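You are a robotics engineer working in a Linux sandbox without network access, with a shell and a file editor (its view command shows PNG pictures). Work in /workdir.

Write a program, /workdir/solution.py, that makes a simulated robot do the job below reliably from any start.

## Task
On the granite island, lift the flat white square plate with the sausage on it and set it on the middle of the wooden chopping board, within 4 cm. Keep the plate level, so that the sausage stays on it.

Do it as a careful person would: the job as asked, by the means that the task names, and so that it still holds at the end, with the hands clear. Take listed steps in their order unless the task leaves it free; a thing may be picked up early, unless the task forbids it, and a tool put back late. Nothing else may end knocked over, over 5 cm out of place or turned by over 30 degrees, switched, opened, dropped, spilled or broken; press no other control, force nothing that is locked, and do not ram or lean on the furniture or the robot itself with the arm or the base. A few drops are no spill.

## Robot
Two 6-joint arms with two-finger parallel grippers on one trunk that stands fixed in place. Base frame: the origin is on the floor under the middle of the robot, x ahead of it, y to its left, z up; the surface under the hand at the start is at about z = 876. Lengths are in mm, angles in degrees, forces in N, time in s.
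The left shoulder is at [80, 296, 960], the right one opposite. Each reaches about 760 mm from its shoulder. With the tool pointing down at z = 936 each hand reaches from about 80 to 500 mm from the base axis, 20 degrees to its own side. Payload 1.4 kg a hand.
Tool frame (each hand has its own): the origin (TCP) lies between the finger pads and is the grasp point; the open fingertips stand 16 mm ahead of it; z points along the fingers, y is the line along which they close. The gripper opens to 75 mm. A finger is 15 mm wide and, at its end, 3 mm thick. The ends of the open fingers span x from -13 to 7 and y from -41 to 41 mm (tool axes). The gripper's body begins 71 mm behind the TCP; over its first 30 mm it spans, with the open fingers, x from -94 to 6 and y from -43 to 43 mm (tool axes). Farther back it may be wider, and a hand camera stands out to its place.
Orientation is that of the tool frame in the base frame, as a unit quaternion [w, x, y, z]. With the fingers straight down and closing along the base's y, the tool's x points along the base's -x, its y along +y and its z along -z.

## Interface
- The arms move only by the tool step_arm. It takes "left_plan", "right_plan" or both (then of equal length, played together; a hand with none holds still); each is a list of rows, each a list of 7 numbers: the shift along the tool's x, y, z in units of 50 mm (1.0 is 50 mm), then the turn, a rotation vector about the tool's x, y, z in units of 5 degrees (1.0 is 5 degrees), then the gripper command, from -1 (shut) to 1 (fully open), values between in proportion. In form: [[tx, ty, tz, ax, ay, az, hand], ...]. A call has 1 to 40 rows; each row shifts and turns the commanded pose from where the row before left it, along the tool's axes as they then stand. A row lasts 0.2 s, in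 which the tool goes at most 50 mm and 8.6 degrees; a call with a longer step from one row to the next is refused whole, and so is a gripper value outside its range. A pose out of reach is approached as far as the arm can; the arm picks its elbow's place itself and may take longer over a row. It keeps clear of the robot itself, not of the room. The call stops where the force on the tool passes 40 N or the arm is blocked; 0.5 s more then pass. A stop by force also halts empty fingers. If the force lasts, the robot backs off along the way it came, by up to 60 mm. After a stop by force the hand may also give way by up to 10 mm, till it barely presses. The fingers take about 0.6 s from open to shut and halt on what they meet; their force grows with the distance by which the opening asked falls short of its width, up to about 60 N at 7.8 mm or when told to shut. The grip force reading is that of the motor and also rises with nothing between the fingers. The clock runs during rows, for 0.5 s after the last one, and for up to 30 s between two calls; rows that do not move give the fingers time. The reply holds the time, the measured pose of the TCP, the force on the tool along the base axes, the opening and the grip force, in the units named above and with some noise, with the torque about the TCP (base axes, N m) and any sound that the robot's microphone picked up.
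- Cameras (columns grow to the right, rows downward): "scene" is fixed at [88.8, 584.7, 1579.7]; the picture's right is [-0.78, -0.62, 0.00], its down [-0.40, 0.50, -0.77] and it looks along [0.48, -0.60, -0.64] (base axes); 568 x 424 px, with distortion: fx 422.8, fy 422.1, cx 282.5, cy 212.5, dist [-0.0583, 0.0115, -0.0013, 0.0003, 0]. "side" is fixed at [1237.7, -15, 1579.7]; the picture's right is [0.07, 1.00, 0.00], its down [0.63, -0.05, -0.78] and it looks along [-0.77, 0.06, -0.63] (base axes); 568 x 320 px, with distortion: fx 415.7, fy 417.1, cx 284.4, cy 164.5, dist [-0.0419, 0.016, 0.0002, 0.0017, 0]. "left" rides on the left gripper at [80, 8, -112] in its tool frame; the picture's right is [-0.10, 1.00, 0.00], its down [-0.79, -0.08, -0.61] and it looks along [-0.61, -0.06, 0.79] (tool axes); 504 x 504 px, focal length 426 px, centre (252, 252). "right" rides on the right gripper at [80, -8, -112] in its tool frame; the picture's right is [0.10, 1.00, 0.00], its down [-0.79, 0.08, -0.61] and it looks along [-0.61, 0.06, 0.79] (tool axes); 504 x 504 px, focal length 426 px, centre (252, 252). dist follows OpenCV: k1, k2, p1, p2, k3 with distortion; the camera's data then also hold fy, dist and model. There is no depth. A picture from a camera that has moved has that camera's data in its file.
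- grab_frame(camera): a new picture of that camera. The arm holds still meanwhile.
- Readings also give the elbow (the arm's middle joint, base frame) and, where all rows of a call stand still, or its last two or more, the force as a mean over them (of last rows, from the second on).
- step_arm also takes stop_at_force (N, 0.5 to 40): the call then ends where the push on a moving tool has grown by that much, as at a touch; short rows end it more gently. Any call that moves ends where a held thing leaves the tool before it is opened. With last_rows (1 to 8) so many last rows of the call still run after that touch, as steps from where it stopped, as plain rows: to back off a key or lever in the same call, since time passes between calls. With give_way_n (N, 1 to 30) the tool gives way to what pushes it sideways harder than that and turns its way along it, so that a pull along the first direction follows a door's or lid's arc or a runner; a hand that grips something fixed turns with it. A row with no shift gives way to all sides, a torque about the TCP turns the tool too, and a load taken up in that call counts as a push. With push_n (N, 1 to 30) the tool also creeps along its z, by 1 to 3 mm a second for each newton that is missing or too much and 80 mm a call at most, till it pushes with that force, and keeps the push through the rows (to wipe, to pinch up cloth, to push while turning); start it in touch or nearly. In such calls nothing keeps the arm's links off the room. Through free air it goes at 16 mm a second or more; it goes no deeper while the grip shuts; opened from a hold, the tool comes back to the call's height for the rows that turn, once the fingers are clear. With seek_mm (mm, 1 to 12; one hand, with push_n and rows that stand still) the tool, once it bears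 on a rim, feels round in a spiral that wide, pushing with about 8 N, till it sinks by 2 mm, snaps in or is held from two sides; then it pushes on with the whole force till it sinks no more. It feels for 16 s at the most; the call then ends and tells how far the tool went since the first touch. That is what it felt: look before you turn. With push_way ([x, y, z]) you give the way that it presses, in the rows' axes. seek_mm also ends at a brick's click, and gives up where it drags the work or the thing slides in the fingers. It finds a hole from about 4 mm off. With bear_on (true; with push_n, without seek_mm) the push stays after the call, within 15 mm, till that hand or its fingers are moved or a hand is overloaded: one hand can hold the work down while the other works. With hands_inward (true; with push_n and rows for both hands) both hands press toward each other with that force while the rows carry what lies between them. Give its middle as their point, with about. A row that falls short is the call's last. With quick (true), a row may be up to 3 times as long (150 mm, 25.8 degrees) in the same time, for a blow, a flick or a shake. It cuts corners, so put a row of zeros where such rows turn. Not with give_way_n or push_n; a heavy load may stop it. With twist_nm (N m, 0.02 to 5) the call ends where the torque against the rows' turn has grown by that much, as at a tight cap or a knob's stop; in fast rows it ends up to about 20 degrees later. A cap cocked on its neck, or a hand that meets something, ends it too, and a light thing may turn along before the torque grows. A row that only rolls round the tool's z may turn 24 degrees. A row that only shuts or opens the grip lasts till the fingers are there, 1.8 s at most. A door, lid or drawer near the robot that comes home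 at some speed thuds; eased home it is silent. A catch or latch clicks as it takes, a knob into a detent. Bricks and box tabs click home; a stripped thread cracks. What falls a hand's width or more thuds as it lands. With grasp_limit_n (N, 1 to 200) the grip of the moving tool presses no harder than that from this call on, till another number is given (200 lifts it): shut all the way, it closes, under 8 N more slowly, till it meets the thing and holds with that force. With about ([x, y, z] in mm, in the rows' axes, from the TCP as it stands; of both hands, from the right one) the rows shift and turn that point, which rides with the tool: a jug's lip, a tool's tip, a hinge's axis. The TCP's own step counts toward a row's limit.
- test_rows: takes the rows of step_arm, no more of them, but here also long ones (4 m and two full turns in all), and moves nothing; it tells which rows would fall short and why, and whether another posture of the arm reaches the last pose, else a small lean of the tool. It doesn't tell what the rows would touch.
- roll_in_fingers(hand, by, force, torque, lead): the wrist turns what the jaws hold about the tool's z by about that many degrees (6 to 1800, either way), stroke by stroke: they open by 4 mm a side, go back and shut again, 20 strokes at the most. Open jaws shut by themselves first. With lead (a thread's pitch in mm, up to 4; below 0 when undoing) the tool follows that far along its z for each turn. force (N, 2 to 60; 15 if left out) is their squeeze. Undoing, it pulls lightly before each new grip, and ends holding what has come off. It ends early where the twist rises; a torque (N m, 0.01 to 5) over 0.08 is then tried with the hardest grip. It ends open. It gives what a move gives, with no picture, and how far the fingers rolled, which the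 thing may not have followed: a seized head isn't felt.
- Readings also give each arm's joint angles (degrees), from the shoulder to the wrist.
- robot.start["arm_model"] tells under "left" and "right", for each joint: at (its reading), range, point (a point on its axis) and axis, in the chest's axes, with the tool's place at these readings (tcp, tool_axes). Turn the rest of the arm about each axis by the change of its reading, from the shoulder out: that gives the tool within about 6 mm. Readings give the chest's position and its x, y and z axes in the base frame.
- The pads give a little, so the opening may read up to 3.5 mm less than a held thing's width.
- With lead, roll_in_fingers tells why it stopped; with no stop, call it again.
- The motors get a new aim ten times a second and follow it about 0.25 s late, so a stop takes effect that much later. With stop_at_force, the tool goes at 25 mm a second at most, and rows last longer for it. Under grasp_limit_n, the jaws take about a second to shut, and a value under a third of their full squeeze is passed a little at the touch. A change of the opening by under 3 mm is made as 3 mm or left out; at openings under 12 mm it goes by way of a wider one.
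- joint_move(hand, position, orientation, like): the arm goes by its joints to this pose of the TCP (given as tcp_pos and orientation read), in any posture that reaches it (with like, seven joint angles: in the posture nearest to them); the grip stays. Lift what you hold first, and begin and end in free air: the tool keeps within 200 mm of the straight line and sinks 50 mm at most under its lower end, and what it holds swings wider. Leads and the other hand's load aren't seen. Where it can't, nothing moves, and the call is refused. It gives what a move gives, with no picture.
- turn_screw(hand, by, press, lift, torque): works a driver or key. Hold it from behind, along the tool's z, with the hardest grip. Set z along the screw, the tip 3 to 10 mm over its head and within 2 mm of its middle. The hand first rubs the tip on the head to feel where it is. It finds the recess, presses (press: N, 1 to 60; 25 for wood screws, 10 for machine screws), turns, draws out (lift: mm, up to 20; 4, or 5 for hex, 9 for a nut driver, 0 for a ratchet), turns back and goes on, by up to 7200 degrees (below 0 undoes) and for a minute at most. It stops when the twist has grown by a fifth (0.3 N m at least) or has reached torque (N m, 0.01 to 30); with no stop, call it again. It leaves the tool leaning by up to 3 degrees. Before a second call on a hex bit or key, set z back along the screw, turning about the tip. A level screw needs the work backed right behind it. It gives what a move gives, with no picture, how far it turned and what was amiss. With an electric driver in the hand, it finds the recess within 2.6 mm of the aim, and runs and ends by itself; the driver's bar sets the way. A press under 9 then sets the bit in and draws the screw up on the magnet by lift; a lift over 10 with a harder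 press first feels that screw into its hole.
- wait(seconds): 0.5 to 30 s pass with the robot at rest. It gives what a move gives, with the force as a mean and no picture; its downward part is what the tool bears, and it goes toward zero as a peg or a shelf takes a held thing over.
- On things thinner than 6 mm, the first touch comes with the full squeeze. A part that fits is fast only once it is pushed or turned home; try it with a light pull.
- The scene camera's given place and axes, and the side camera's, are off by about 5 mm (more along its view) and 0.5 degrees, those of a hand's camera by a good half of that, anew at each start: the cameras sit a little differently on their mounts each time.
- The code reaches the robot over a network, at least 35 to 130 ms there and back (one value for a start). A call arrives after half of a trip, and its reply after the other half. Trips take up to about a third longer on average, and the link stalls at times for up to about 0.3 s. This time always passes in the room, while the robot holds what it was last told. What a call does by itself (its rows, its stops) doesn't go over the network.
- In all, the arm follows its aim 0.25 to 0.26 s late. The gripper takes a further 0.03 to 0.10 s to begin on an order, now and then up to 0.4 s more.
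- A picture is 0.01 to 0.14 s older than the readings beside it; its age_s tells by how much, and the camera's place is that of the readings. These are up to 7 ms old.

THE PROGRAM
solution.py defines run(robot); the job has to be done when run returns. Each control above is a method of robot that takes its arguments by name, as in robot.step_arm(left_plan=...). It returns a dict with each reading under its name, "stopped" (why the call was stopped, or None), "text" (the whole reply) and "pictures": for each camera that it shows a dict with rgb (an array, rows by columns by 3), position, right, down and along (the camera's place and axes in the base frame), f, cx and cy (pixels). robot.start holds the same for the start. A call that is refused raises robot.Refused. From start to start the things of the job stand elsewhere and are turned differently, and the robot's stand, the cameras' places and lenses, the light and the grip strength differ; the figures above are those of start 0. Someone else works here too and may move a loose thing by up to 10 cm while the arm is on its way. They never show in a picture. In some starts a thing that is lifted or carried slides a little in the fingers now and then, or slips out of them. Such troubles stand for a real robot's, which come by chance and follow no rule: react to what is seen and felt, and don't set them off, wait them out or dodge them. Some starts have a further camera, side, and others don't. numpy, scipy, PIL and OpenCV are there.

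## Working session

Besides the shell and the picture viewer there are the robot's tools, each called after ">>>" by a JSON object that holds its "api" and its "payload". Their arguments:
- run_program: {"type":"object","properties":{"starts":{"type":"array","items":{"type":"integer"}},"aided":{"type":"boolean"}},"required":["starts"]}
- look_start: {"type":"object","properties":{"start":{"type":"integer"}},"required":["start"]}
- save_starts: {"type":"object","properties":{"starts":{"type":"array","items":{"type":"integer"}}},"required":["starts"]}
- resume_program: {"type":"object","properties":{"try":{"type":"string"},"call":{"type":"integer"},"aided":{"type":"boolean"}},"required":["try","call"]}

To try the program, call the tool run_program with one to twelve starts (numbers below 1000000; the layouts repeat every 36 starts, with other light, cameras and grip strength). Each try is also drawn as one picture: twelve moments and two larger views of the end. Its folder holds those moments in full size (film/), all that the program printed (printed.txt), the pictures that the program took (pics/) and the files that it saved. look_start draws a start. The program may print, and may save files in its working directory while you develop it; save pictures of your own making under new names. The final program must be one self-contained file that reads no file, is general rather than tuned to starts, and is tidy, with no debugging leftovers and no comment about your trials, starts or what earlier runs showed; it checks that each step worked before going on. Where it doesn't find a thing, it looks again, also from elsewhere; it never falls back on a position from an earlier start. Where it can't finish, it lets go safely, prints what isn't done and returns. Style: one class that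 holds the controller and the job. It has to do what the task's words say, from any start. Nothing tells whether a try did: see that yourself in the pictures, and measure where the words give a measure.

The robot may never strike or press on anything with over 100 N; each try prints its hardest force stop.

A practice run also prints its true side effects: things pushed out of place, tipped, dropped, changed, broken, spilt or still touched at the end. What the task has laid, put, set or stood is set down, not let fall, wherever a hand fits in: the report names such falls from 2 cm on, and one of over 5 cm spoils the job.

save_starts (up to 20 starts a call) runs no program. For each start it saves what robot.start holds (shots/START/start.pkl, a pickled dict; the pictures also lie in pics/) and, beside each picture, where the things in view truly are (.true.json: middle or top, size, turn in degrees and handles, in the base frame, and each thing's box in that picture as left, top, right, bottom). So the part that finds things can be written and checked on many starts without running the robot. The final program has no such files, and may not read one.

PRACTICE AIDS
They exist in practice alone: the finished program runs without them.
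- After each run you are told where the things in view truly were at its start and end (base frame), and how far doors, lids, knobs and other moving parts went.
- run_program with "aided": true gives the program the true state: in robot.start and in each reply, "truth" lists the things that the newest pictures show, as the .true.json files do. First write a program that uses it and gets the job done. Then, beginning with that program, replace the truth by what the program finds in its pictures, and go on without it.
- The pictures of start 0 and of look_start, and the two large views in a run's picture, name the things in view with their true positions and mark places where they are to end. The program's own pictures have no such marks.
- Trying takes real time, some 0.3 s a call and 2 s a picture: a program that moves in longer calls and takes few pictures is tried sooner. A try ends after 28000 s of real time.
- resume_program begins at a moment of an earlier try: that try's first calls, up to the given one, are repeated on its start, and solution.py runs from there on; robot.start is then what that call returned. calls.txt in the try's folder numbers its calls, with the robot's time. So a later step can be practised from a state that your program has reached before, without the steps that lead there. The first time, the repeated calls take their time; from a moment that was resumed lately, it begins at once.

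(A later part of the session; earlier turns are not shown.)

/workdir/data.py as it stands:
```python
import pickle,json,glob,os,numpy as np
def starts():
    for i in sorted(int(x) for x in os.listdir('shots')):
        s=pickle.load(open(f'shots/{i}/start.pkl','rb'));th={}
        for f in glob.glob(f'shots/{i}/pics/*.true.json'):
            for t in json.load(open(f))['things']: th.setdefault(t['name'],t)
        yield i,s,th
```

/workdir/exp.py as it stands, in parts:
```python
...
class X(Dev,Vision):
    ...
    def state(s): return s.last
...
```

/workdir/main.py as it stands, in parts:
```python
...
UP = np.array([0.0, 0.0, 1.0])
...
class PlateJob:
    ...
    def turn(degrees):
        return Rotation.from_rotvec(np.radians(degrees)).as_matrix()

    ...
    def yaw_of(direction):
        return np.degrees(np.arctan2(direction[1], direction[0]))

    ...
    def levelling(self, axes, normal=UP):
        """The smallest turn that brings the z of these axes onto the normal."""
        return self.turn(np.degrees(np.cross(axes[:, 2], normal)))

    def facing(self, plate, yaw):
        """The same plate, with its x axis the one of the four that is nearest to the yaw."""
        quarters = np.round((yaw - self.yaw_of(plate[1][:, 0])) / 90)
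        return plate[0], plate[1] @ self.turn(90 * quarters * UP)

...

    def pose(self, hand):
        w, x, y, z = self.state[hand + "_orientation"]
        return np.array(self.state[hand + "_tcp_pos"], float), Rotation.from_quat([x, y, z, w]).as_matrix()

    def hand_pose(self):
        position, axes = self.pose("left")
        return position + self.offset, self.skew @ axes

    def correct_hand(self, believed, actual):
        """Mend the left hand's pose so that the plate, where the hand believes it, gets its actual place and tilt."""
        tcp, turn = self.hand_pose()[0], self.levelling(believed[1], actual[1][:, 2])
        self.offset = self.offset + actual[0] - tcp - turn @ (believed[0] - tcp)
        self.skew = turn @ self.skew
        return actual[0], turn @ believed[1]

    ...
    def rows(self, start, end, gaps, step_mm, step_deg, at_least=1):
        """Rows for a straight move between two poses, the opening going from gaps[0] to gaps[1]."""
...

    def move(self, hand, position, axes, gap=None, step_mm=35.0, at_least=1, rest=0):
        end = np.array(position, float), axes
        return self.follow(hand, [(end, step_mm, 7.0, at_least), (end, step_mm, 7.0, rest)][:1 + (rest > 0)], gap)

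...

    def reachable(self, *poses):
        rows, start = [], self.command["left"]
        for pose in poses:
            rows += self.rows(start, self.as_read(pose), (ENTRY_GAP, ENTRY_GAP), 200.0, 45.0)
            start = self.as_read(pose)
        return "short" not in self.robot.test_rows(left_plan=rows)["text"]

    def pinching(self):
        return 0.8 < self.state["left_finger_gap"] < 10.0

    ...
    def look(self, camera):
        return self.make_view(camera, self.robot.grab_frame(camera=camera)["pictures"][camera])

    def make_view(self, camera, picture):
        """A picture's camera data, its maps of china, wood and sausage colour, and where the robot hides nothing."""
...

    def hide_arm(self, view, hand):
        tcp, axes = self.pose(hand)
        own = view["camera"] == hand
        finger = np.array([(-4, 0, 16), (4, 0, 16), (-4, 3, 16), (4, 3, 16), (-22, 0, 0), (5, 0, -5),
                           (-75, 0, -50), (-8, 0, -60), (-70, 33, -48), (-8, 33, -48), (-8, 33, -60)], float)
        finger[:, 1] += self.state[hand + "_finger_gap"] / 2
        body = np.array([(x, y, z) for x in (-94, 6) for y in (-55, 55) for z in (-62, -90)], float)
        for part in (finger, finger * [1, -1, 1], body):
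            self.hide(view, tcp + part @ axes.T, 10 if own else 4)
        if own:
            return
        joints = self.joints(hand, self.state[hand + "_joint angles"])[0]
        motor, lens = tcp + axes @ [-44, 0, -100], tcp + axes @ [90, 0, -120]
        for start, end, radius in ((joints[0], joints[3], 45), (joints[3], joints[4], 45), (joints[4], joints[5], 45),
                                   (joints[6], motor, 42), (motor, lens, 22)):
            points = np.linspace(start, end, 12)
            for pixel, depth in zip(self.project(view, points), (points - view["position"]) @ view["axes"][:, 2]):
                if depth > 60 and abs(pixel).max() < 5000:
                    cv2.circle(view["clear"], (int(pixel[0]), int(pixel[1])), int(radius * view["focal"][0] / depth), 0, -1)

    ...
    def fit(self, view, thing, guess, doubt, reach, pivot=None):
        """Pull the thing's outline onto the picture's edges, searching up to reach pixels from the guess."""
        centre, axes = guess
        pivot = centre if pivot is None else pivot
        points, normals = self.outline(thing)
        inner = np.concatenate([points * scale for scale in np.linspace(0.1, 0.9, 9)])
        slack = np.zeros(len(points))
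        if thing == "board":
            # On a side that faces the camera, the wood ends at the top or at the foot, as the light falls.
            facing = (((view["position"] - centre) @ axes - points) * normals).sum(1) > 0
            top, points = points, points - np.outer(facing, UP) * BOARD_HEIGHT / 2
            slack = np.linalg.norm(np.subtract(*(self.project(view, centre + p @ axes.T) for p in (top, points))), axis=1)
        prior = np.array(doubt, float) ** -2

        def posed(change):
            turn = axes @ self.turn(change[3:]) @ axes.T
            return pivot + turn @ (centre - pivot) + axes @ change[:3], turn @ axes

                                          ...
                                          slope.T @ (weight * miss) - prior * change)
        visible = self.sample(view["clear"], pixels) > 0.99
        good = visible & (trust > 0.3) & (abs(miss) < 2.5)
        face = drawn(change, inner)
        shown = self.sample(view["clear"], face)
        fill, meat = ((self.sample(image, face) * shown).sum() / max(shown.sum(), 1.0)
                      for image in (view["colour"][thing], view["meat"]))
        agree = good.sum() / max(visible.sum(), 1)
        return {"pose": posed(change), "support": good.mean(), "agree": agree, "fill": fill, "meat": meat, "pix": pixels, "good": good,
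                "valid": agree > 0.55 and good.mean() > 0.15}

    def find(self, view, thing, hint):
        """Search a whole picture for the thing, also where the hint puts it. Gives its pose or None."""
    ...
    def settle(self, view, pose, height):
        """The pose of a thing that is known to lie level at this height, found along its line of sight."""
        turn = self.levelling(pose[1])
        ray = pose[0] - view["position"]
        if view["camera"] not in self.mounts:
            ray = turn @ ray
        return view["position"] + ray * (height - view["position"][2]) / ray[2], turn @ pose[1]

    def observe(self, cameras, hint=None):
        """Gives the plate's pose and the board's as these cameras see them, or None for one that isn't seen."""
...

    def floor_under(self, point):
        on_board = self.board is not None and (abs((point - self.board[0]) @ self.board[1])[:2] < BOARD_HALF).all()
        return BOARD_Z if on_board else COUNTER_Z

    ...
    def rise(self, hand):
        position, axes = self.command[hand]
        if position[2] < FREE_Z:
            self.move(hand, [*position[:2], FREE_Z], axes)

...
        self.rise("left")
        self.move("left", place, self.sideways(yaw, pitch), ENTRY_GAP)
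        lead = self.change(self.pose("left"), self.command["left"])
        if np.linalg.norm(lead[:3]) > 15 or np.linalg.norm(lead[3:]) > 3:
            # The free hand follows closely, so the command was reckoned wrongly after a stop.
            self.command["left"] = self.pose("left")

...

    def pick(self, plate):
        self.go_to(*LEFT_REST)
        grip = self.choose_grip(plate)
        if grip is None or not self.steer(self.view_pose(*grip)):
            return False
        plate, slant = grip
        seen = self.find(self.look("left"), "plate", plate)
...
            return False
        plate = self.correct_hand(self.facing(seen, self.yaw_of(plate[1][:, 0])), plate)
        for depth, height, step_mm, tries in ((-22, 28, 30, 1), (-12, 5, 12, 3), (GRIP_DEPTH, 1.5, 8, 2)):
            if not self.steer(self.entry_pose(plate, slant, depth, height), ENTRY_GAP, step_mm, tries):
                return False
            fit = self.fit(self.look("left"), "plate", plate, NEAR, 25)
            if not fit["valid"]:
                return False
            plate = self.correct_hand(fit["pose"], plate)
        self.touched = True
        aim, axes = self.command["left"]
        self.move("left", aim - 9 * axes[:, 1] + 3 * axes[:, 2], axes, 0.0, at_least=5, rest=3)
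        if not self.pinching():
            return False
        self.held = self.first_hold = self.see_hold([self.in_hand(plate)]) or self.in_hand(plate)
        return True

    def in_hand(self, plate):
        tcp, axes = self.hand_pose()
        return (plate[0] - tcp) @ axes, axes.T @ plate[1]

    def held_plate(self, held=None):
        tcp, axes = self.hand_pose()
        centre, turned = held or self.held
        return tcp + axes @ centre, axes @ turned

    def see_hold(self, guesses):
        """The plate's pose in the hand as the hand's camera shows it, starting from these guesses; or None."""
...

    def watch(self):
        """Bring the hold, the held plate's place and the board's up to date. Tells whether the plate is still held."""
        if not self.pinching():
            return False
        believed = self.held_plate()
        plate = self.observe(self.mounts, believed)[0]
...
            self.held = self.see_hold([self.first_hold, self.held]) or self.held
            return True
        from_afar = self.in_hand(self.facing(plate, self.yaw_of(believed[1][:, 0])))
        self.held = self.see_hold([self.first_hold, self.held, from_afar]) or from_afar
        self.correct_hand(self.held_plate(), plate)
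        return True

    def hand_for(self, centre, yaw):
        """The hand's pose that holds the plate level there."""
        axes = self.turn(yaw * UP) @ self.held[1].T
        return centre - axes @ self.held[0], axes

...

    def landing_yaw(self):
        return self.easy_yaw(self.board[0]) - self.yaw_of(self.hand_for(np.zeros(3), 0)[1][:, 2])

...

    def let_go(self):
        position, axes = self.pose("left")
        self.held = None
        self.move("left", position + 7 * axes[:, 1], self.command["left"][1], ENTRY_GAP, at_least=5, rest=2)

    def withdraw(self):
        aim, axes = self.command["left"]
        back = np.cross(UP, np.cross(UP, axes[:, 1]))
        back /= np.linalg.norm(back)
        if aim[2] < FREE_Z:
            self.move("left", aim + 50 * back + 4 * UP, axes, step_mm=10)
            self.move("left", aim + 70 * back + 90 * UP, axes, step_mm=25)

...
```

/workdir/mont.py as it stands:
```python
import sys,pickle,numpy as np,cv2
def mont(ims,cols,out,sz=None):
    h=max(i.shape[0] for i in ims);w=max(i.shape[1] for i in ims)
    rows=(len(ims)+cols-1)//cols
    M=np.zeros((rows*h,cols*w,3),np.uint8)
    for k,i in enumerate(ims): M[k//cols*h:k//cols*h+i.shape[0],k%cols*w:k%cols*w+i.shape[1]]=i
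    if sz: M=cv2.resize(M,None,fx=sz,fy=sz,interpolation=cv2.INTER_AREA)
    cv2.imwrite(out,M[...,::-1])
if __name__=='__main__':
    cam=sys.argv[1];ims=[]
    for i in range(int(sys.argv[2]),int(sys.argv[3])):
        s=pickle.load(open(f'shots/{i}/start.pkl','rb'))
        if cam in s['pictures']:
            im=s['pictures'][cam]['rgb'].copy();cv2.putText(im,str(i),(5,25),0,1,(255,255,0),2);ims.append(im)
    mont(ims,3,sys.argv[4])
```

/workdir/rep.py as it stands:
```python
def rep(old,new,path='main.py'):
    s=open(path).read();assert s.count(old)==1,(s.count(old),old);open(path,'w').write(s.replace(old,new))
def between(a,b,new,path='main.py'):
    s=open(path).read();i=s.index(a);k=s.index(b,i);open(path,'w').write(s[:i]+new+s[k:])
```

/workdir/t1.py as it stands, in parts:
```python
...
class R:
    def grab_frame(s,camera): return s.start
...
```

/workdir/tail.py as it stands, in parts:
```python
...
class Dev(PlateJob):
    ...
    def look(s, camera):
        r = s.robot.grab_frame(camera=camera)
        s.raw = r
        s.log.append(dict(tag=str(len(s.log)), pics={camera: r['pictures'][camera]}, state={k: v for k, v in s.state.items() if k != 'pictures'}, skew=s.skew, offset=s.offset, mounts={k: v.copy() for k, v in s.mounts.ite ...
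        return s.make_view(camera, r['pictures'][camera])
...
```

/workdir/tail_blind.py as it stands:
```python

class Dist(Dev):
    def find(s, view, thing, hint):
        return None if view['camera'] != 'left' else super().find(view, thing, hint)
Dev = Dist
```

View /workdir/v/a.png

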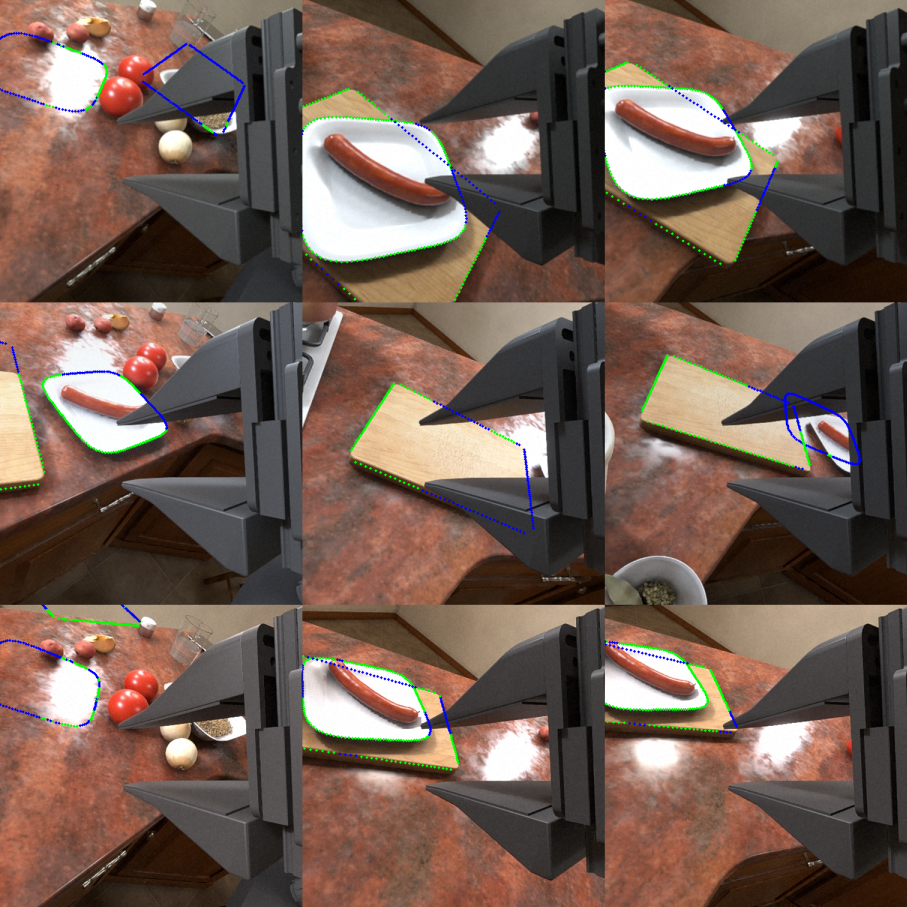

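```bash
cd /workdir && cat > scan3.py <<'EOF'
import glob,pickle,numpy as np,collections
R=collections.defaultdict(list)
for f in sorted(glob.glob('runs/0*/log.pkl')):
    if not 20<=int(f[5:8])<=30: continue
    L=pickle.load(open(f,'rb'))['log']
    ref=max([x for x in L[0]['fits'] if x['thing']=='board'],key=lambda x:x['support'])['pose'][0]
    for e in L:
        c=list(e['pics'])[0]
        if c=='left': continue
        fs=[x for x in e['fits'] if x['thing']=='board']
        t=[x for x in fs if np.linalg.norm(x['pose'][0]-ref)<15]
        if t: x=max(t,key=lambda x:x['support']); R[c+' true'].append((x['fill'],x['support'],x['agree'],f[5:-8]))
        for x in fs:
            if np.linalg.norm(x['pose'][0]-ref)>25 and x['valid'] and x['support']>.3: R[c+' false'].append((x['fill'],x['support'],x['agree'],f[5:-8],round(np.linalg.norm(x['pose'][0]-ref))))
        ps=[x for x in e['fits'] if x['thing']=='plate']
        x=max(ps,key=lambda x:x['support']*(x['meat']>.05)); R[c+' plate'].append((x['fill'],x['support'],x['agree'],x['meat']))
for k,v in R.items():
    a=np.array([x[:3] for x in v]); print(k,len(v),'min',a.min(0).round(2),'p2',np.percentile(a,2,axis=0).round(2),'max',a.max(0).round(2), ('meat',min(x[3] for x in v)) if 'plate' in k else '')
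    if 'false' in k:
        for x in sorted(v,key=lambda x:-x[1]*(x[0]>.6))[:6]: print('   ',np.round(x[:3],2),x[3:])
EOF
python scan3.py
```

```text
scene true 599 min [0.67 0.41 0.84] p2 [0.84 0.47 0.91] max [1. 1. 1.] 
scene plate 599 min [0.53 0.56 0.74] p2 [0.56 0.74 0.9 ] max [0.78 1.   1.  ] ('meat', np.float32(0.13985002))
scene false 128 min [0.44 0.31 0.55] p2 [0.48 0.32 0.55] max [1.   0.44 0.82] 
    [0.95 0.44 0.69] ('020_start48', 84)
    [0.77 0.44 0.68] ('020_start48', 69)
    [0.78 0.44 0.6 ] ('022_start58', 77)
    [0.62 0.44 0.62] ('022_start58', 75)
    [0.74 0.44 0.69] ('025_start104', 69)
    [0.73 0.44 0.71] ('026_start104', 70)
side true 346 min [0.79 0.34 0.78] p2 [0.95 0.4  0.97] max [1. 1. 1.] 
side plate 347 min [0.54 0.71 0.87] p2 [0.55 0.77 0.92] max [0.77 1.   1.  ] ('meat', np.float32(0.19607021))
side false 139 min [0.49 0.31 0.55] p2 [0.55 0.32 0.55] max [1.   0.54 0.89] 
    [0.91 0.54 0.89] ('025_start104', 602)
    [0.99 0.54 0.77] ('025_start108', 54)
    [0.91 0.53 0.88] ('025_start104', 602)
    [0.91 0.52 0.87] ('027_start104', 602)
    [0.9  0.52 0.87] ('029_start104', 602)
    [0.91 0.52 0.87] ('029_start104', 602)
```

```bash
cd /workdir && grep -h "side board" runs/025_start104/dev.txt runs/025_start108/dev.txt | cut -c1-90; python - <<'EOF'
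import pickle,cv2,numpy as np
from mont import mont
ims=[]
for r,lo in (('025_start104',.53),('025_start108',.53)):
    L=pickle.load(open(f'runs/{r}/log.pkl','rb'))['log']
    ref=max([x for x in L[0]['fits'] if x['thing']=='board'],key=lambda x:x['support'])['pose'][0]
    for e in L:
        if 'side' in e['pics']:
            fs=[x for x in e['fits'] if x['thing']=='board' and np.linalg.norm(x['pose'][0]-ref)>25 and x['valid'] and x['support']>lo]
            if fs:
                im=e['pics']['side']['rgb'].copy();f=fs[0];print(r,e['tag'],f['pose'][0].round())
                for u,g in zip(f['pix'],f['good']): cv2.circle(im,(int(u[0]+.5),int(u[1]+.5)),1,(0,255,0) if g else (0,0,255),-1)
                ims.append(im);break
mont(ims,2,'v/a.png',1)
EOF
```

```text
   #1 side board [748. 379. 936.] [ -0.   0. -88.] s1.00 a1.00  
   #9 side board [748. 380. 936.] [ -0.    0.  -87.9] s1.00 a1.00  
   #12 side board [748. 380. 936.] [ -0.   0. -88.] s1.00 a1.00  
   #15 side board [748. 380. 936.] [ -0.    0.  -87.9] s1.00 a1.00  
   #18 side board [748. 380. 936.] [ -0.   0. -88.] s0.94 a1.00  
   #21 side board [748. 380. 936.] [ -0.    0.  -87.9] s0.85 a1.00  
   #24 side board [747. 380. 936.] [ -0.    0.  -88.2] s0.76 a1.00  
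   #27 side board [746. 380. 936.] [  0.   -0.  -88.6] s0.68 a1.00  
   #30 side board [748. 381. 936.] [ -0.    0.  -87.8] s0.58 a1.00  
   #32 side board [747. 379. 936.] [ -0.    0.  -87.9] s0.62 a1.00  
   #1 side board [639. 217. 939.] [ 0.  -0.  80.4] s0.94 a0.99  
   #9 side board [639. 219. 941.] [ 0.   0.  80.5] s0.94 a1.00  
   #12 side board [639. 220. 940.] [ 0.  -0.  80.5] s0.93 a1.00  
   #15 side board [640. 221. 939.] [ 0.1 -0.1 80.5] s0.68 a1.00  
   #18 side board [639. 218. 939.] [ 0.  -0.  80.7] s0.59 a0.95  
   #21 side board [639. 215. 936.] [-0.  -0.  80.7] s0.66 a0.99  
   #23 side board [639. 216. 937.] [-0.  -0.  80.3] s0.75 a0.98  
025_start104 32 [1203.  -33.  936.]
025_start108 15 [649. 274. 939.]
```

View /workdir/v/a.png

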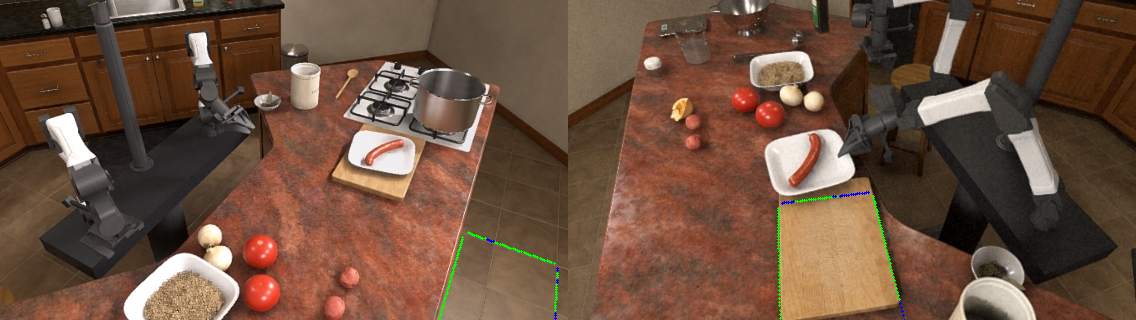

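```bash
cd /workdir && cat > ed.py <<'EOF'
from rep import rep, between
rep('fit["fill"] > 0.8 and self.tilt_of', 'fit["fill"] > 0.6 and self.tilt_of')
rep('''                best, least = fit["pose"], fit["support"] + 0.04
''', '''                best, least = fit["pose"], fit["support"] + 0.04
                if guess is hint and fit["agree"] > 0.9:
                    break
''')
rep('''"""Search a whole picture for the thing, also where the hint puts it. Gives its pose or None."""''', '''"""Look for the thing where the hint puts it, and else all over the picture. Gives its pose or None."""''')
rep('''        found = []
''', '''        score[np.linalg.norm(grid - SHOULDER, axis=2) > SEARCH_RANGE] = -1
        found = []
''')
rep('''FREE_Z = 995.0''', '''SHOULDER = np.array([80.0, 296.0, 960.0])
SEARCH_RANGE = 950.0        # things farther from the left shoulder are out of the arm's reach
FREE_Z = 995.0''')
rep('''self.find(view, "board", self.board)''', '''self.find(view, "board", boards[0] if boards else self.board)''')
rep('''            board = self.board = np.mean([b[0] for b in boards], 0), boards[0][1]''', '''            agreeing = [centre for centre, _ in boards if np.linalg.norm(centre - boards[0][0]) < 40]
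            board = self.board = np.mean(agreeing, 0), boards[0][1]''')
EOF
python ed.py; cat t1.py; cat main.py tail.py tail_blind.py > solution.py; python -c "import solution"
```

```text
from data import *
import main as M, sys
from multiprocessing import Pool
np.set_printoptions(precision=1,suppress=True,linewidth=200)
class R:
    def grab_frame(s,camera): return s.start
def one(a):
    i,s,th=a;out=[]
    P=np.array(th['square plate']['centre'])+[0,0,11];B=np.array(th['board']['top'])
    for c in('scene','side'):
        r=R();r.start=s;j=M.PlateJob(r);p,b=j.observe([c])
        out.append([999,999] if p is None or b is None else (b[0]-p[0]-B+P)[:2])
    return out
if __name__=='__main__':
    E=np.array(Pool().map(one,list(starts())));n=np.linalg.norm(E,axis=2)
    print(n.round().astype(int).T,E.mean(0),n.mean(0))
```

>>> {"api": "run_program", "payload": {"starts": [101,103,104], "aided": true}}

```text
start 101: the program ran to its end; ended at 52 s after 67 calls; force stops 0; side effects: none; picture: runs/035_start101/film.png
truly, at the start (base frame, mm): square plate middle [528.0, 13.0, 925.0], turned 90.0 degrees; board top [550.0, 360.0, 936.0], turned -130.0 degrees; spice dish middle [217.0, 560.0, 930.0], turned 90.0 degrees; bay leaf middle [242.0, 587.0, 935.0], turned 48.0 degrees; bay leaf middle [206.0, 595.0, 936.0], turned 108.0 degrees; onion middle [453.0, -174.0, 947.0], turned 109.0 degrees; onion middle [517.0, -230.0, 952.0], turned 89.0 degrees; utensil crock middle [340.0, 670.0, 994.0], turned 90.0 degrees; square bowl middle [525.0, -381.0, 945.0], turned 84.0 degrees; tomato middle [607.0, -148.0, 948.0]; wooden board middle [550.0, 360.0, 925.0], turned -130.0 degrees; smoked sausage middle [526.0, 12.0, 934.0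]; tomato middle [675.0, -260.0, 947.0]; ladle middle [540.0, -605.0, 958.0], turned -178.0 degrees; vegetable cupboard drawer middle [595.0, 33.0, 758.0], slid to 0.0 (shut 0.0, open 370.0)
truly, at the end (base frame, mm): square plate middle [558.0, 354.0, 947.0], turned 102.0 degrees; board top [550.0, 360.0, 936.0], turned -130.0 degrees; smoked sausage middle [556.0, 352.0, 956.0]; wooden board middle [550.0, 360.0, 925.0], turned -130.0 degrees; square bowl middle [525.0, -381.0, 945.0], turned 84.0 degrees; ladle middle [540.0, -605.0, 958.0], turned -178.0 degrees; onion middle [453.0, -174.0, 947.0], turned 109.0 degrees; onion middle [517.0, -230.0, 952.0], turned 89.0 degrees; olive oil bottle middle [270.0, -750.0, 1058.0], turned 100.0 degrees; utensil crock middle [340.0, 670.0, 994.0], turned 90.0 degrees; bay leaf middle [242.0, 587.0, 935.0], turned 48.0 degrees; spice dish middle [217.0, 560.0, 930.0], turned 90.0 degrees; bay leaf middle [206.0, 595.0, 936.0], turned 108.0 degrees; tomato middle [607.0, -148.0, 948.0]
truly, parts that move: vegetable cupboard drawer slides from 0 (shut) to 370 (open) mm: 0 at the start, 0 to 0 on the way, 0 at the end
Done: the plate stands 14 mm from the board's middle.

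start 103: the program ran to its end; ended at 215 s after 245 calls; force stops 0; side effects: none; picture: runs/035_start103/film.png
truly, at the start (base frame, mm): square plate middle [628.0, -137.0, 925.0], turned 90.0 degrees; board top [684.0, 207.0, 936.0], turned -107.0 degrees; onion middle [553.0, -324.0, 947.0], turned 109.0 degrees; spice dish middle [317.0, 410.0, 930.0], turned 90.0 degrees; bay leaf middle [342.0, 437.0, 935.0], turned 48.0 degrees; bay leaf middle [306.0, 445.0, 936.0], turned 108.0 degrees; onion middle [617.0, -380.0, 952.0], turned 89.0 degrees; smoked sausage middle [626.0, -138.0, 934.0]; tomato middle [707.0, -298.0, 948.0]; utensil crock middle [440.0, 520.0, 994.0], turned 90.0 degrees; square bowl middle [625.0, -531.0, 945.0], turned 84.0 degrees; vegetable cupboard drawer middle [695.0, -117.0, 758.0], slid to 0.0 (shut 0.0, open 370.0); wooden board middle [684.0, 207.0, 925.0], turned -107.0 degrees; tomato middle [775.0, -410.0, 947.0]
truly, at the end (base frame, mm): square plate middle [766.0, 182.0, 947.0], turned 88.0 degrees; board top [685.0, 207.0, 936.0], turned -107.0 degrees; utensil crock middle [440.0, 520.0, 994.0], turned 90.0 degrees; bay leaf middle [342.0, 437.0, 935.0], turned 48.0 degrees; spice dish middle [317.0, 410.0, 930.0], turned 90.0 degrees; bay leaf middle [306.0, 445.0, 936.0], turned 108.0 degrees; onion middle [553.0, -324.0, 947.0], turned 109.0 degrees; onion middle [617.0, -380.0, 952.0], turned 89.0 degrees; wooden board middle [685.0, 207.0, 925.0], turned -107.0 degrees; square bowl middle [625.0, -531.0, 945.0], turned 84.0 degrees; smoked sausage middle [765.0, 181.0, 956.0]
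truly, parts that move: vegetable cupboard drawer slides from 0 (shut) to 370 (open) mm: 0 at the start, 0 to 0 on the way, 0 at the end
Not done: the plate is not on the middle of the board.

start 104: the program ran to its end; ended at 95 s after 120 calls; force stops 0; side effects: none; picture: runs/035_start104/film.png
truly, at the start (base frame, mm): square plate middle [528.0, -37.0, 925.0], turned 90.0 degrees; board top [765.0, 385.0, 936.0], turned 92.0 degrees; onion middle [453.0, -224.0, 947.0], turned 109.0 degrees; onion middle [517.0, -280.0, 952.0], turned 89.0 degrees; spice dish middle [217.0, 510.0, 930.0], turned 90.0 degrees; square bowl middle [525.0, -431.0, 945.0], turned 84.0 degrees; bay leaf middle [242.0, 537.0, 935.0], turned 48.0 degrees; smoked sausage middle [526.0, -38.0, 934.0]; tomato middle [607.0, -198.0, 948.0]; bay leaf middle [206.0, 545.0, 936.0], turned 108.0 degrees; tomato middle [675.0, -310.0, 947.0]; utensil crock middle [340.0, 620.0, 994.0], turned 90.0 degrees; vegetable cupboard drawer middle [595.0, -17.0, 758.0], slid to 0.0 (shut 0.0, open 370.0); ladle middle [540.0, -655.0, 958.0], turned -178.0 degrees
truly, at the end (base frame, mm): square plate middle [806.0, 380.0, 947.0], turned 100.0 degrees; board top [765.0, 385.0, 936.0], turned 92.0 degrees; onion middle [453.0, -224.0, 947.0], turned 109.0 degrees; square bowl middle [525.0, -431.0, 945.0], turned 84.0 degrees; onion middle [517.0, -280.0, 952.0], turned 89.0 degrees; utensil crock middle [340.0, 620.0, 994.0], turned 90.0 degrees; ladle middle [540.0, -655.0, 958.0], turned -178.0 degrees; bay leaf middle [242.0, 537.0, 935.0], turned 48.0 degrees; spice dish middle [217.0, 510.0, 930.0], turned 90.0 degrees; bay leaf middle [206.0, 545.0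, 936.0], turned 108.0 degrees; olive oil bottle middle [270.0, -800.0, 1058.0], turned 100.0 degrees; tomato middle [607.0, -198.0, 948.0]; wooden board middle [765.0, 385.0, 925.0], turned 92.0 degrees; tomato middle [675.0, -310.0, 947.0]; smoked sausage middle [804.0, 379.0, 956.0]; lid middle [270.0, -800.0, 1195.0], turned 100.0 degrees
truly, parts that move: vegetable cupboard drawer slides from 0 (shut) to 370 (open) mm: 0 at the start, 0 to 0 on the way, 0 at the end
Done: the plate stands 8 mm from the board's middle.
```

```bash
cd /workdir && python t1.py; for s in 103 104; do echo == $s; awk '/^let_go/{f=1} f' runs/035_start$s/dev.txt | grep -E "left (board|plate)|^grip|^let_go" | grep -v -E " d\[|NOT FOUND" | cut -c1-140 | sed 's/lag.*//; s/tool \[[^]]*\]//' | head -14; done
```

```text
[[ 8 10  7  3  0  3 10  4  2  2  7  4  3  1  3  2  6  3  1  6  3  3  2  4  5  2  2  1  2  0  5 10  5  5 10  1  7  2  1  5]
 [ 4  3  5  3  2  7  8  8  2  5  1  4  1  2  7  0  2  1  3  5  5  1  4  2  7  2  7  7  9  4  5  2  6  8  3  3  3  5  2  7]] [[-0.7  0.4]
 [-0.8 -0.4]] [4.  4.2]
== 103
let_go l t48.0 [598. 182. 965.] 
   #40 left plate [682. 198. 946.] [1.6 0.2 4.6] s0.71 a0.92   TRUE [690.0, 190.0, 947.0] 96.0 0
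   #40 left board [693. 212. 922.] [ 3.7  0.  72.6] s0.60 a0.86   TRUE [684.0, 207.0, 936.0] -107.0 None
grip (5, 0)
   #43 left plate [686. 198. 953.] [1.2 0.  4.9] s0.68 a1.00   TRUE [690.0, 190.0, 947.0] 96.0 0
   #44 left plate [681. 188. 958.] [-0.3 -0.   4.3] s0.37 a0.83   TRUE [690.0, 190.0, 947.0] 96.0 0
   #45 left plate [683. 192. 959.] [ 0.1 -0.2  4.7] s0.43 a0.95   TRUE [690.0, 190.0, 947.0] 96.0 0
   #46 left plate [680. 191. 958.] [0.2 0.1 4.7] s0.29 a1.00   TRUE [690.0, 190.0, 947.0] 96.0 0
   #47 left plate [685. 189. 960.] [0.4 0.8 3.1] s0.26 a0.79   TRUE [694.0, 191.0, 948.0] 96.0 1
let_go l t87.5 [649. 182. 965.] 
   #64 left plate [735. 174. 946.] [ 0.8 -0.6 -4.7] s0.54 a0.97   TRUE [739.0, 177.0, 947.0] 86.0 0
   #64 left board [696. 202. 927.] [ 2.8  1.6 72.6] s0.62 a0.91   TRUE [684.0, 207.0, 936.0] -107.0 None
grip (-5, 0)
   #67 left plate [731. 180. 957.] [ 0.3 -0.1 -5.1] s0.70 a0.96   TRUE [739.0, 177.0, 947.0] 86.0 0
== 104
let_go l t47.0 [681. 365. 956.] 
   #43 left plate [779. 401. 948.] [ 1.   0.9 12.3] s0.90 a1.00   TRUE [775.0, 385.0, 947.0] 102.0 0
   #46 left plate [780. 399. 941.] [ 0.3  1.1 12. ] s0.71 a1.00   TRUE [775.0, 385.0, 947.0] 102.0 0
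   #46 left board [771. 402. 928.] [ -0.4   2.8 -87.7] s0.33 a0.90   TRUE [765.0, 385.0, 936.0] 92.0 None
grip (12, 0)
   #49 left plate [781. 395. 950.] [ 0.5  1.1 12.4] s0.73 a1.00   TRUE [775.0, 385.0, 947.0] 102.0 0
   #50 left plate [775. 398. 958.] [-0.3 -0.4 12.4] s0.43 a1.00   TRUE [775.0, 385.0, 947.0] 102.0 0
   #51 left plate [775. 398. 958.] [-0.  -0.1 12. ] s0.45 a0.95   TRUE [775.0, 385.0, 947.0] 102.0 0
   #52 left plate [776. 401. 958.] [ 0.1 -0.  12.8] s0.31 a1.00   TRUE [775.0, 385.0, 947.0] 102.0 0
   #53 left plate [778. 398. 960.] [ 0.1  0.8 11.6] s0.26 a0.77   TRUE [779.0, 386.0, 948.0] 102.0 1
let_go l t83.8 [717. 360. 956.] 
   #67 left plate [802. 404. 957.] [ 0.5  0.3 11.1] s0.89 a1.00   TRUE [806.0, 380.0, 947.0] 100.0 0
   #67 left board [791. 401. 923.] [ -1.    1.4 -87.6] s0.33 a1.00   TRUE [765.0, 385.0, 936.0] 92.0 None
```

```bash
cd /workdir && cat > ed.py <<'EOF'
from rep import rep, between
between('    def settle(', '    def observe(', '''    def settle(self, view, pose, height):
        """The pose of a thing that is known to lie level at this height. Only a fixed camera's line of sight is trusted."""
        way = pose[0] - view["position"] if view["camera"] in self.mounts else UP
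        return pose[0] + way * (height - pose[0][2]) / way[2], self.levelling(pose[1]) @ pose[1]

''')
EOF
python ed.py; cat main.py tail.py tail_blind.py > solution.py; python -c "import solution"
```

```text
(no output)
```

>>> {"api": "run_program", "payload": {"starts": [103,104], "aided": true}}

```text
start 103: the program ran to its end; ended at 64 s after 78 calls; force stops 0; side effects: none; picture: runs/036_start103/film.png
truly, at the start (base frame, mm): square plate middle [628.0, -137.0, 925.0], turned 90.0 degrees; board top [684.0, 207.0, 936.0], turned -107.0 degrees; onion middle [553.0, -324.0, 947.0], turned 109.0 degrees; spice dish middle [317.0, 410.0, 930.0], turned 90.0 degrees; bay leaf middle [342.0, 437.0, 935.0], turned 48.0 degrees; bay leaf middle [306.0, 445.0, 936.0], turned 108.0 degrees; onion middle [617.0, -380.0, 952.0], turned 89.0 degrees; smoked sausage middle [626.0, -138.0, 934.0]; tomato middle [707.0, -298.0, 948.0]; utensil crock middle [440.0, 520.0, 994.0], turned 90.0 degrees; square bowl middle [625.0, -531.0, 945.0], turned 84.0 degrees; vegetable cupboard drawer middle [695.0, -117.0, 758.0], slid to 0.0 (shut 0.0, open 370.0); wooden board middle [684.0, 207.0, 925.0], turned -107.0 degrees; tomato middle [775.0, -410.0, 947.0]
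truly, at the end (base frame, mm): square plate middle [698.0, 206.0, 947.0], turned 96.0 degrees; board top [684.0, 207.0, 936.0], turned -107.0 degrees; bay leaf middle [342.0, 437.0, 935.0], turned 48.0 degrees; bay leaf middle [306.0, 445.0, 936.0], turned 108.0 degrees; spice dish middle [317.0, 410.0, 930.0], turned 90.0 degrees; utensil crock middle [440.0, 520.0, 994.0], turned 90.0 degrees; onion middle [553.0, -324.0, 947.0], turned 109.0 degrees; onion middle [617.0, -380.0, 952.0], turned 89.0 degrees; square bowl middle [625.0, -531.0, 945.0], turned 84.0 degrees
truly, parts that move: vegetable cupboard drawer slides from 0 (shut) to 370 (open) mm: 0 at the start, 0 to 0 on the way, 0 at the end
Done: the plate stands 2 mm from the board's middle.

start 104: the program ran to its end; ended at 60 s after 80 calls; force stops 0; side effects: none; picture: runs/036_start104/film.png
truly, at the start (base frame, mm): square plate middle [528.0, -37.0, 925.0], turned 90.0 degrees; board top [765.0, 385.0, 936.0], turned 92.0 degrees; onion middle [453.0, -224.0, 947.0], turned 109.0 degrees; onion middle [517.0, -280.0, 952.0], turned 89.0 degrees; spice dish middle [217.0, 510.0, 930.0], turned 90.0 degrees; square bowl middle [525.0, -431.0, 945.0], turned 84.0 degrees; bay leaf middle [242.0, 537.0, 935.0], turned 48.0 degrees; smoked sausage middle [526.0, -38.0, 934.0]; tomato middle [607.0, -198.0, 948.0]; bay leaf middle [206.0, 545.0, 936.0], turned 108.0 degrees; tomato middle [675.0, -310.0, 947.0]; utensil crock middle [340.0, 620.0, 994.0], turned 90.0 degrees; vegetable cupboard drawer middle [595.0, -17.0, 758.0], slid to 0.0 (shut 0.0, open 370.0); ladle middle [540.0, -655.0, 958.0], turned -178.0 degrees
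truly, at the end (base frame, mm): square plate middle [757.0, 388.0, 947.0], turned 103.0 degrees; board top [765.0, 385.0, 936.0], turned 92.0 degrees; onion middle [453.0, -224.0, 947.0], turned 109.0 degrees; square bowl middle [525.0, -431.0, 945.0], turned 84.0 degrees; onion middle [517.0, -280.0, 952.0], turned 89.0 degrees; utensil crock middle [340.0, 620.0, 994.0], turned 90.0 degrees; bay leaf middle [242.0, 537.0, 935.0], turned 48.0 degrees; spice dish middle [217.0, 510.0, 930.0], turned 90.0 degrees; bay leaf middle [206.0, 545.0, 936.0], turned 108.0 degrees; ladle middle [540.0, -655.0, 958.0], turned -178.0 degrees; olive oil bottle middle [270.0, -800.0, 1058.0], turned 100.0 degrees; tomato middle [607.0, -198.0, 948.0]; tomato middle [675.0, -310.0, 947.0]; lid middle [270.0, -800.0, 1195.0], turned 100.0 degrees
truly, parts that move: vegetable cupboard drawer slides from 0 (shut) to 370 (open) mm: 0 at the start, 0 to 0 on the way, 0 at the end
Not done: the plate with the sausage or the board could not be found.
```

```bash
cd /workdir && cp main.py main_v5.py && cat > ed.py <<'EOF'
from rep import rep, between
rep('''        return self.make_view(camera, self.robot.grab_frame(camera=camera)["pictures"][camera])
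''', '''        self.state = self.robot.grab_frame(camera=camera)
        return self.make_view(camera, self.state["pictures"][camera])
''')
between('    def watch(self):', '    def hand_for(', '''    def watch(self):
        """Bring the hold, the held plate's place and the board's up to date. Tells whether the plate is still held."""
        believed = self.held_plate()
        plate = self.observe(self.mounts, believed)[0]
        if not self.pinching():
            return False
        if plate is None or np.linalg.norm(plate[0] - believed[0]) > 110:
            self.held = self.see_hold([self.first_hold, self.held]) or self.held
        else:
            from_afar = self.in_hand(self.facing(plate, self.yaw_of(believed[1][:, 0])))
            self.held = self.see_hold([self.first_hold, self.held, from_afar]) or from_afar
            self.correct_hand(self.held_plate(), plate)
        return self.pinching()

''')
rep('''        return {"pose": posed(change), "support": good.mean(), "agree": agree, "fill": fill, "meat": meat, "pix": pixels, "good": good,
                "valid": agree > 0.55 and good.mean() > 0.15}''', '''        return {"pose": posed(change), "support": good.mean(), "agree": agree, "fill": fill, "meat": meat,
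                "valid": agree > 0.55 and good.mean() > 0.15}''')
rep('''        """Pull the thing's outline onto the picture's edges, searching up to reach pixels from the guess."""
''', '''        """Pull the thing's outline onto the picture's edges, searching up to reach pixels from the guess.

        Gives the pose, the share on an edge of the whole outline (support) and of its visible part (agree),
        and the shares of the face that have the thing's colour (fill) and the sausage's (meat).
        """
''')
def doc(sig, text): rep(sig + '\n', sig + '\n        """' + text + '"""\n')
doc('    def pose(self, hand):', "The hand's pose as it is read.")
doc('    def hand_pose(self):', "The left hand's true pose, as far as the cameras have told it.")
doc('    def move(self, hand, position, axes, gap=None, step_mm=35.0, at_least=1, rest=0):', "Send the commanded pose straight there, then stand still for rest rows.")
doc('    def reachable(self, *poses):', "Whether the left hand can go through these true poses in turn.")
doc('    def pinching(self):', "Whether the left fingers are as far apart as the rim is thick.")
doc('    def hide_arm(self, view, hand):', "Mark the fingers, the gripper and the arm's links as hidden.")
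doc('    def floor_under(self, point):', "The height of the board or of the counter, whichever lies under the point.")
doc('    def go_to(self, place, yaw, pitch):', "Bring the empty left hand to a place over the things on the counter.")
doc('    def pick(self, plate):', "Slide the lower finger under the rim, guided by the hand's camera, and pinch. Tells whether it holds.")
doc('    def in_hand(self, plate):', "The plate's pose in the left hand's frame.")
doc('    def held_plate(self, held=None):', "The held plate's pose in the base frame.")
doc('    def landing_yaw(self):', "The plate's yaw at which the arm reaches the board's middle at ease.")
doc('    def let_go(self):', "Open the fingers so that the lower one stays about where it is.")
doc('    def withdraw(self):', "Draw the lower finger out from under the rim, then rise.")
rep('''        r = s.robot.grab_frame(camera=camera)
''', '''        s.state = r = s.robot.grab_frame(camera=camera)
''', 'tail.py')
EOF
python ed.py; awk 'length>125{print FILENAME": "FNR": "length}' main.py; python -m pyflakes main.py 2>&1 | head; cat main.py tail.py > solution.py; python -c "import solution"; sed -n '/# The job/,$p' main.py
```

```text
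main.py: 397: 127
main.py: 517: 133
main.py: 616: 126
python3.13: No module named pyflakes
    # The job

    def rise(self, hand):
        position, axes = self.command[hand]
        if position[2] < FREE_Z:
            self.move(hand, [*position[:2], FREE_Z], axes)

    def go_to(self, place, yaw, pitch):
        """Bring the empty left hand to a place over the things on the counter."""
        self.rise("left")
        self.move("left", place, self.sideways(yaw, pitch), ENTRY_GAP)
        lead = self.change(self.pose("left"), self.command["left"])
        if np.linalg.norm(lead[:3]) > 15 or np.linalg.norm(lead[3:]) > 3:
            # The free hand follows closely, so the command was reckoned wrongly after a stop.
            self.command["left"] = self.pose("left")

    def survey(self):
        """Find the resting plate and the board. If one is hidden, the left arm moves and its camera looks too."""
        plate, board = self.observe(self.mounts)
        for post, cameras in [(LEFT_REST, self.mounts)] + [(post, ["left", *self.mounts]) for post in LOOKOUTS]:
            if plate is not None and board is not None:
                break
            self.go_to(*post)
            plate, board = (old if new is None else new for old, new in zip((plate, board), self.observe(cameras)))
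        return None if board is None else plate

    def easy_yaw(self, point):
        """The way that the fingers point when the arm reaches this point at ease."""
        return np.clip(self.yaw_of(point - [0, 240, 0]), -20, 15)

    def entry_pose(self, plate, slant, depth, height):
        """The hand's pose with the lower fingertip depth inside the rim and height over the plate's foot."""
        centre, axes = plate
        tool = axes @ self.sideways(0, GRIP_PITCH) @ self.turn([0, slant, 0])
        return centre + axes @ [depth - PLATE_HALF, 0, height - PLATE_HEIGHT] - tool @ [0, -ENTRY_GAP / 2 - 3, 16], tool

    def view_pose(self, plate, slant):
        """The hand's pose from which its camera sees most of the plate."""
        yaw = self.yaw_of(plate[1][:, 0]) + slant
        return plate[0] + self.turn((yaw - 10) * UP) @ [-165, 55, 125], self.sideways(yaw, 38)

    def choose_grip(self, plate):
        """The plate with its x axis pointing in from the side to grip, and the fingers' slant; or None."""
        plate = self.facing(plate, self.easy_yaw(plate[0]))
        for quarter in (0, -90, 90):
            turned = plate[0], plate[1] @ self.turn(quarter * UP)
            for slant in SLANTS:
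                position, axes = self.entry_pose(turned, slant, GRIP_DEPTH + 10, 0)
                lifting = position + 120 * UP, self.turn(-10 * turned[1][:, 1]) @ axes
                if self.reachable(self.view_pose(turned, slant), self.entry_pose(turned, slant, -22, 28), (position, axes), lifting):
                    return turned, slant
        return None

    def pick(self, plate):
        """Slide the lower finger under the rim, guided by the hand's camera, and pinch. Tells whether it holds."""
        self.go_to(*LEFT_REST)
        grip = self.choose_grip(plate)
        if grip is None or not self.steer(self.view_pose(*grip)):
            return False
        plate, slant = grip
        seen = self.find(self.look("left"), "plate", plate)
        if seen is None or np.linalg.norm(seen[0] - plate[0]) > 70:
            return False
        plate = self.correct_hand(self.facing(seen, self.yaw_of(plate[1][:, 0])), plate)
        for depth, height, step_mm, tries in ((-22, 28, 30, 1), (-12, 5, 12, 3), (GRIP_DEPTH, 1.5, 8, 2)):
            if not self.steer(self.entry_pose(plate, slant, depth, height), ENTRY_GAP, step_mm, tries):
                return False
            fit = self.fit(self.look("left"), "plate", plate, NEAR, 25)
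            if not fit["valid"]:
                return False
            plate = self.correct_hand(fit["pose"], plate)
        self.touched = True
        aim, axes = self.command["left"]
        self.move("left", aim - 9 * axes[:, 1] + 3 * axes[:, 2], axes, 0.0, at_least=5, rest=3)
        if not self.pinching():
            return False
        self.held = self.first_hold = self.see_hold([self.in_hand(plate)]) or self.in_hand(plate)
        return True

    def in_hand(self, plate):
        """The plate's pose in the left hand's frame."""
        tcp, axes = self.hand_pose()
        return (plate[0] - tcp) @ axes, axes.T @ plate[1]

    def held_plate(self, held=None):
        """The held plate's pose in the base frame."""
        tcp, axes = self.hand_pose()
        centre, turned = held or self.held
        return tcp + axes @ centre, axes @ turned

    def see_hold(self, guesses):
        """The plate's pose in the hand as the hand's camera shows it, starting from these guesses; or None."""
        view, best, least = self.look("left"), None, 0.1
        for guess in guesses:
            for reach in (8, 40):
                fit = self.fit(view, "plate", self.held_plate(guess), PINCHED, reach, self.hand_pose()[0])
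                if fit["support"] > least and fit["agree"] > 0.45:
                    best, least = self.in_hand(fit["pose"]), fit["support"] + 0.03
        return best

    def watch(self):
        """Bring the hold, the held plate's place and the board's up to date. Tells whether the plate is still held."""
        believed = self.held_plate()
        plate = self.observe(self.mounts, believed)[0]
        if not self.pinching():
            return False
        if plate is None or np.linalg.norm(plate[0] - believed[0]) > 110:
            self.held = self.see_hold([self.first_hold, self.held]) or self.held
        else:
            from_afar = self.in_hand(self.facing(plate, self.yaw_of(believed[1][:, 0])))
            self.held = self.see_hold([self.first_hold, self.held, from_afar]) or from_afar
            self.correct_hand(self.held_plate(), plate)
        return self.pinching()

    def hand_for(self, centre, yaw):
        """The hand's pose that holds the plate level there."""
        axes = self.turn(yaw * UP) @ self.held[1].T
        return centre - axes @ self.held[0], axes

    def carry(self):
        """Lift the plate and bring it toward the board, a stride at a time, watched by all cameras.

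        Tells whether it is near enough to be landed on the board's middle in one move.
        """
        self.trim, stops = np.zeros(6), 0
        yaw = self.yaw_of(self.held_plate()[1][:, 0])
        for _ in range(25):
            centre, axes = self.held_plate()
            way = (self.board[0] - centre) * FLAT
            spare = np.linalg.norm(way) - LAST_STRETCH * (1 + stops)
            lifted = centre[2] > CARRY_Z - 12 and self.tilt_of(axes) < 4
            slide = (self.held[0] - self.first_hold[0]) @ self.first_hold[1][:, 0]
            if slide > MOST_SLIDE:
                return spare < 80 and slide < 2 * MOST_SLIDE
            if spare < 10 and (lifted or stops):
                return True
            share = spare / np.ceil((spare - 10) / STRIDE) / np.linalg.norm(way) if lifted else 0.0
            spot, yaw = centre + share * way, yaw + share * (self.landing_yaw() - yaw)
            stops += not self.haul((self.hand_for([*spot[:2], min(CARRY_Z, centre[2] + 28)], yaw), 14 if lifted else 6))
            if not self.watch():
                return False
        return False

    def landing_yaw(self):
        """The plate's yaw at which the arm reaches the board's middle at ease."""
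        return self.easy_yaw(self.board[0]) - self.yaw_of(self.hand_for(np.zeros(3), 0)[1][:, 2])

    def set_down(self, spot, yaw):
        """Bring the plate over the spot, lower it level, and take the arm's lift off it till the hand bears down a little."""
        centre, axes = self.held_plate()
        distance = np.linalg.norm((spot - centre)[:2])
        climb = 0.07 * min(distance, LAST_STRETCH)      # the arm droops as it stretches
        over = [(self.hand_for([*centre[:2], max(centre[2], CARRY_Z - 4)], self.yaw_of(axes[:, 0])), 6),
                (self.hand_for([*spot[:2], CARRY_Z + climb], yaw), 16)]
        down = self.hand_for([*spot[:2], self.floor_under(spot) + PLATE_HEIGHT], yaw), 5
        self.haul(*(over if distance > 5 else []), down, unload=True)
        for _ in range(5):
            aim, axes = self.command["left"]
            press = self.pose("left")[0][2] - aim[2]
            if press > 3 or not self.pinching():
                break
            self.move("left", aim - (7 - press) * UP, axes, step_mm=4)

    def deliver(self):
        """Carry the held plate till it stands on the board's middle. Failing that, stand it where it is."""
        for _ in range(3):
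            if not self.carry():
                break
            self.set_down(self.board[0], self.landing_yaw())
            if not self.watch() or self.placed(self.held_plate()):
                return
        if self.pinching():
            centre, axes = self.held_plate()
            self.set_down(centre, self.yaw_of(axes[:, 0]))

    def let_go(self):
        """Open the fingers so that the lower one stays about where it is."""
        position, axes = self.pose("left")
        self.held = None
        self.move("left", position + 7 * axes[:, 1], self.command["left"][1], ENTRY_GAP, at_least=5, rest=2)

    def withdraw(self):
        """Draw the lower finger out from under the rim, then rise."""
        aim, axes = self.command["left"]
        back = np.cross(UP, np.cross(UP, axes[:, 1]))
        back /= np.linalg.norm(back)
        if aim[2] < FREE_Z:
            self.move("left", aim + 50 * back + 4 * UP, axes, step_mm=10)
            self.move("left", aim + 70 * back + 90 * UP, axes, step_mm=25)

    def placed(self, plate):
        return np.linalg.norm((plate[0] - self.board[0])[:2]) < 25 and self.tilt_of(plate[1]) < 4

    def work(self):
        self.rise("right")
        self.move("right", RIGHT_REST, self.command["right"][1])
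        plate = self.survey()
        for _ in range(5):
            if plate is None or self.placed(plate):
                break
            if self.pick(plate):
                self.deliver()
            if self.opening["left"] == 0:
                self.let_go()
            self.withdraw()
            self.go_to(*LEFT_REST)
            plate = self.survey()
        if plate is None:
            print("Not done: the plate with the sausage or the board could not be found.")
        elif not self.placed(plate):
            print("Not done: the plate is not on the middle of the board.")
        else:
            print(f"Done: the plate stands {np.linalg.norm((plate[0] - self.board[0])[:2]):.0f} mm from the board's middle.")


def run(robot):
    PlateJob(robot).work()
```

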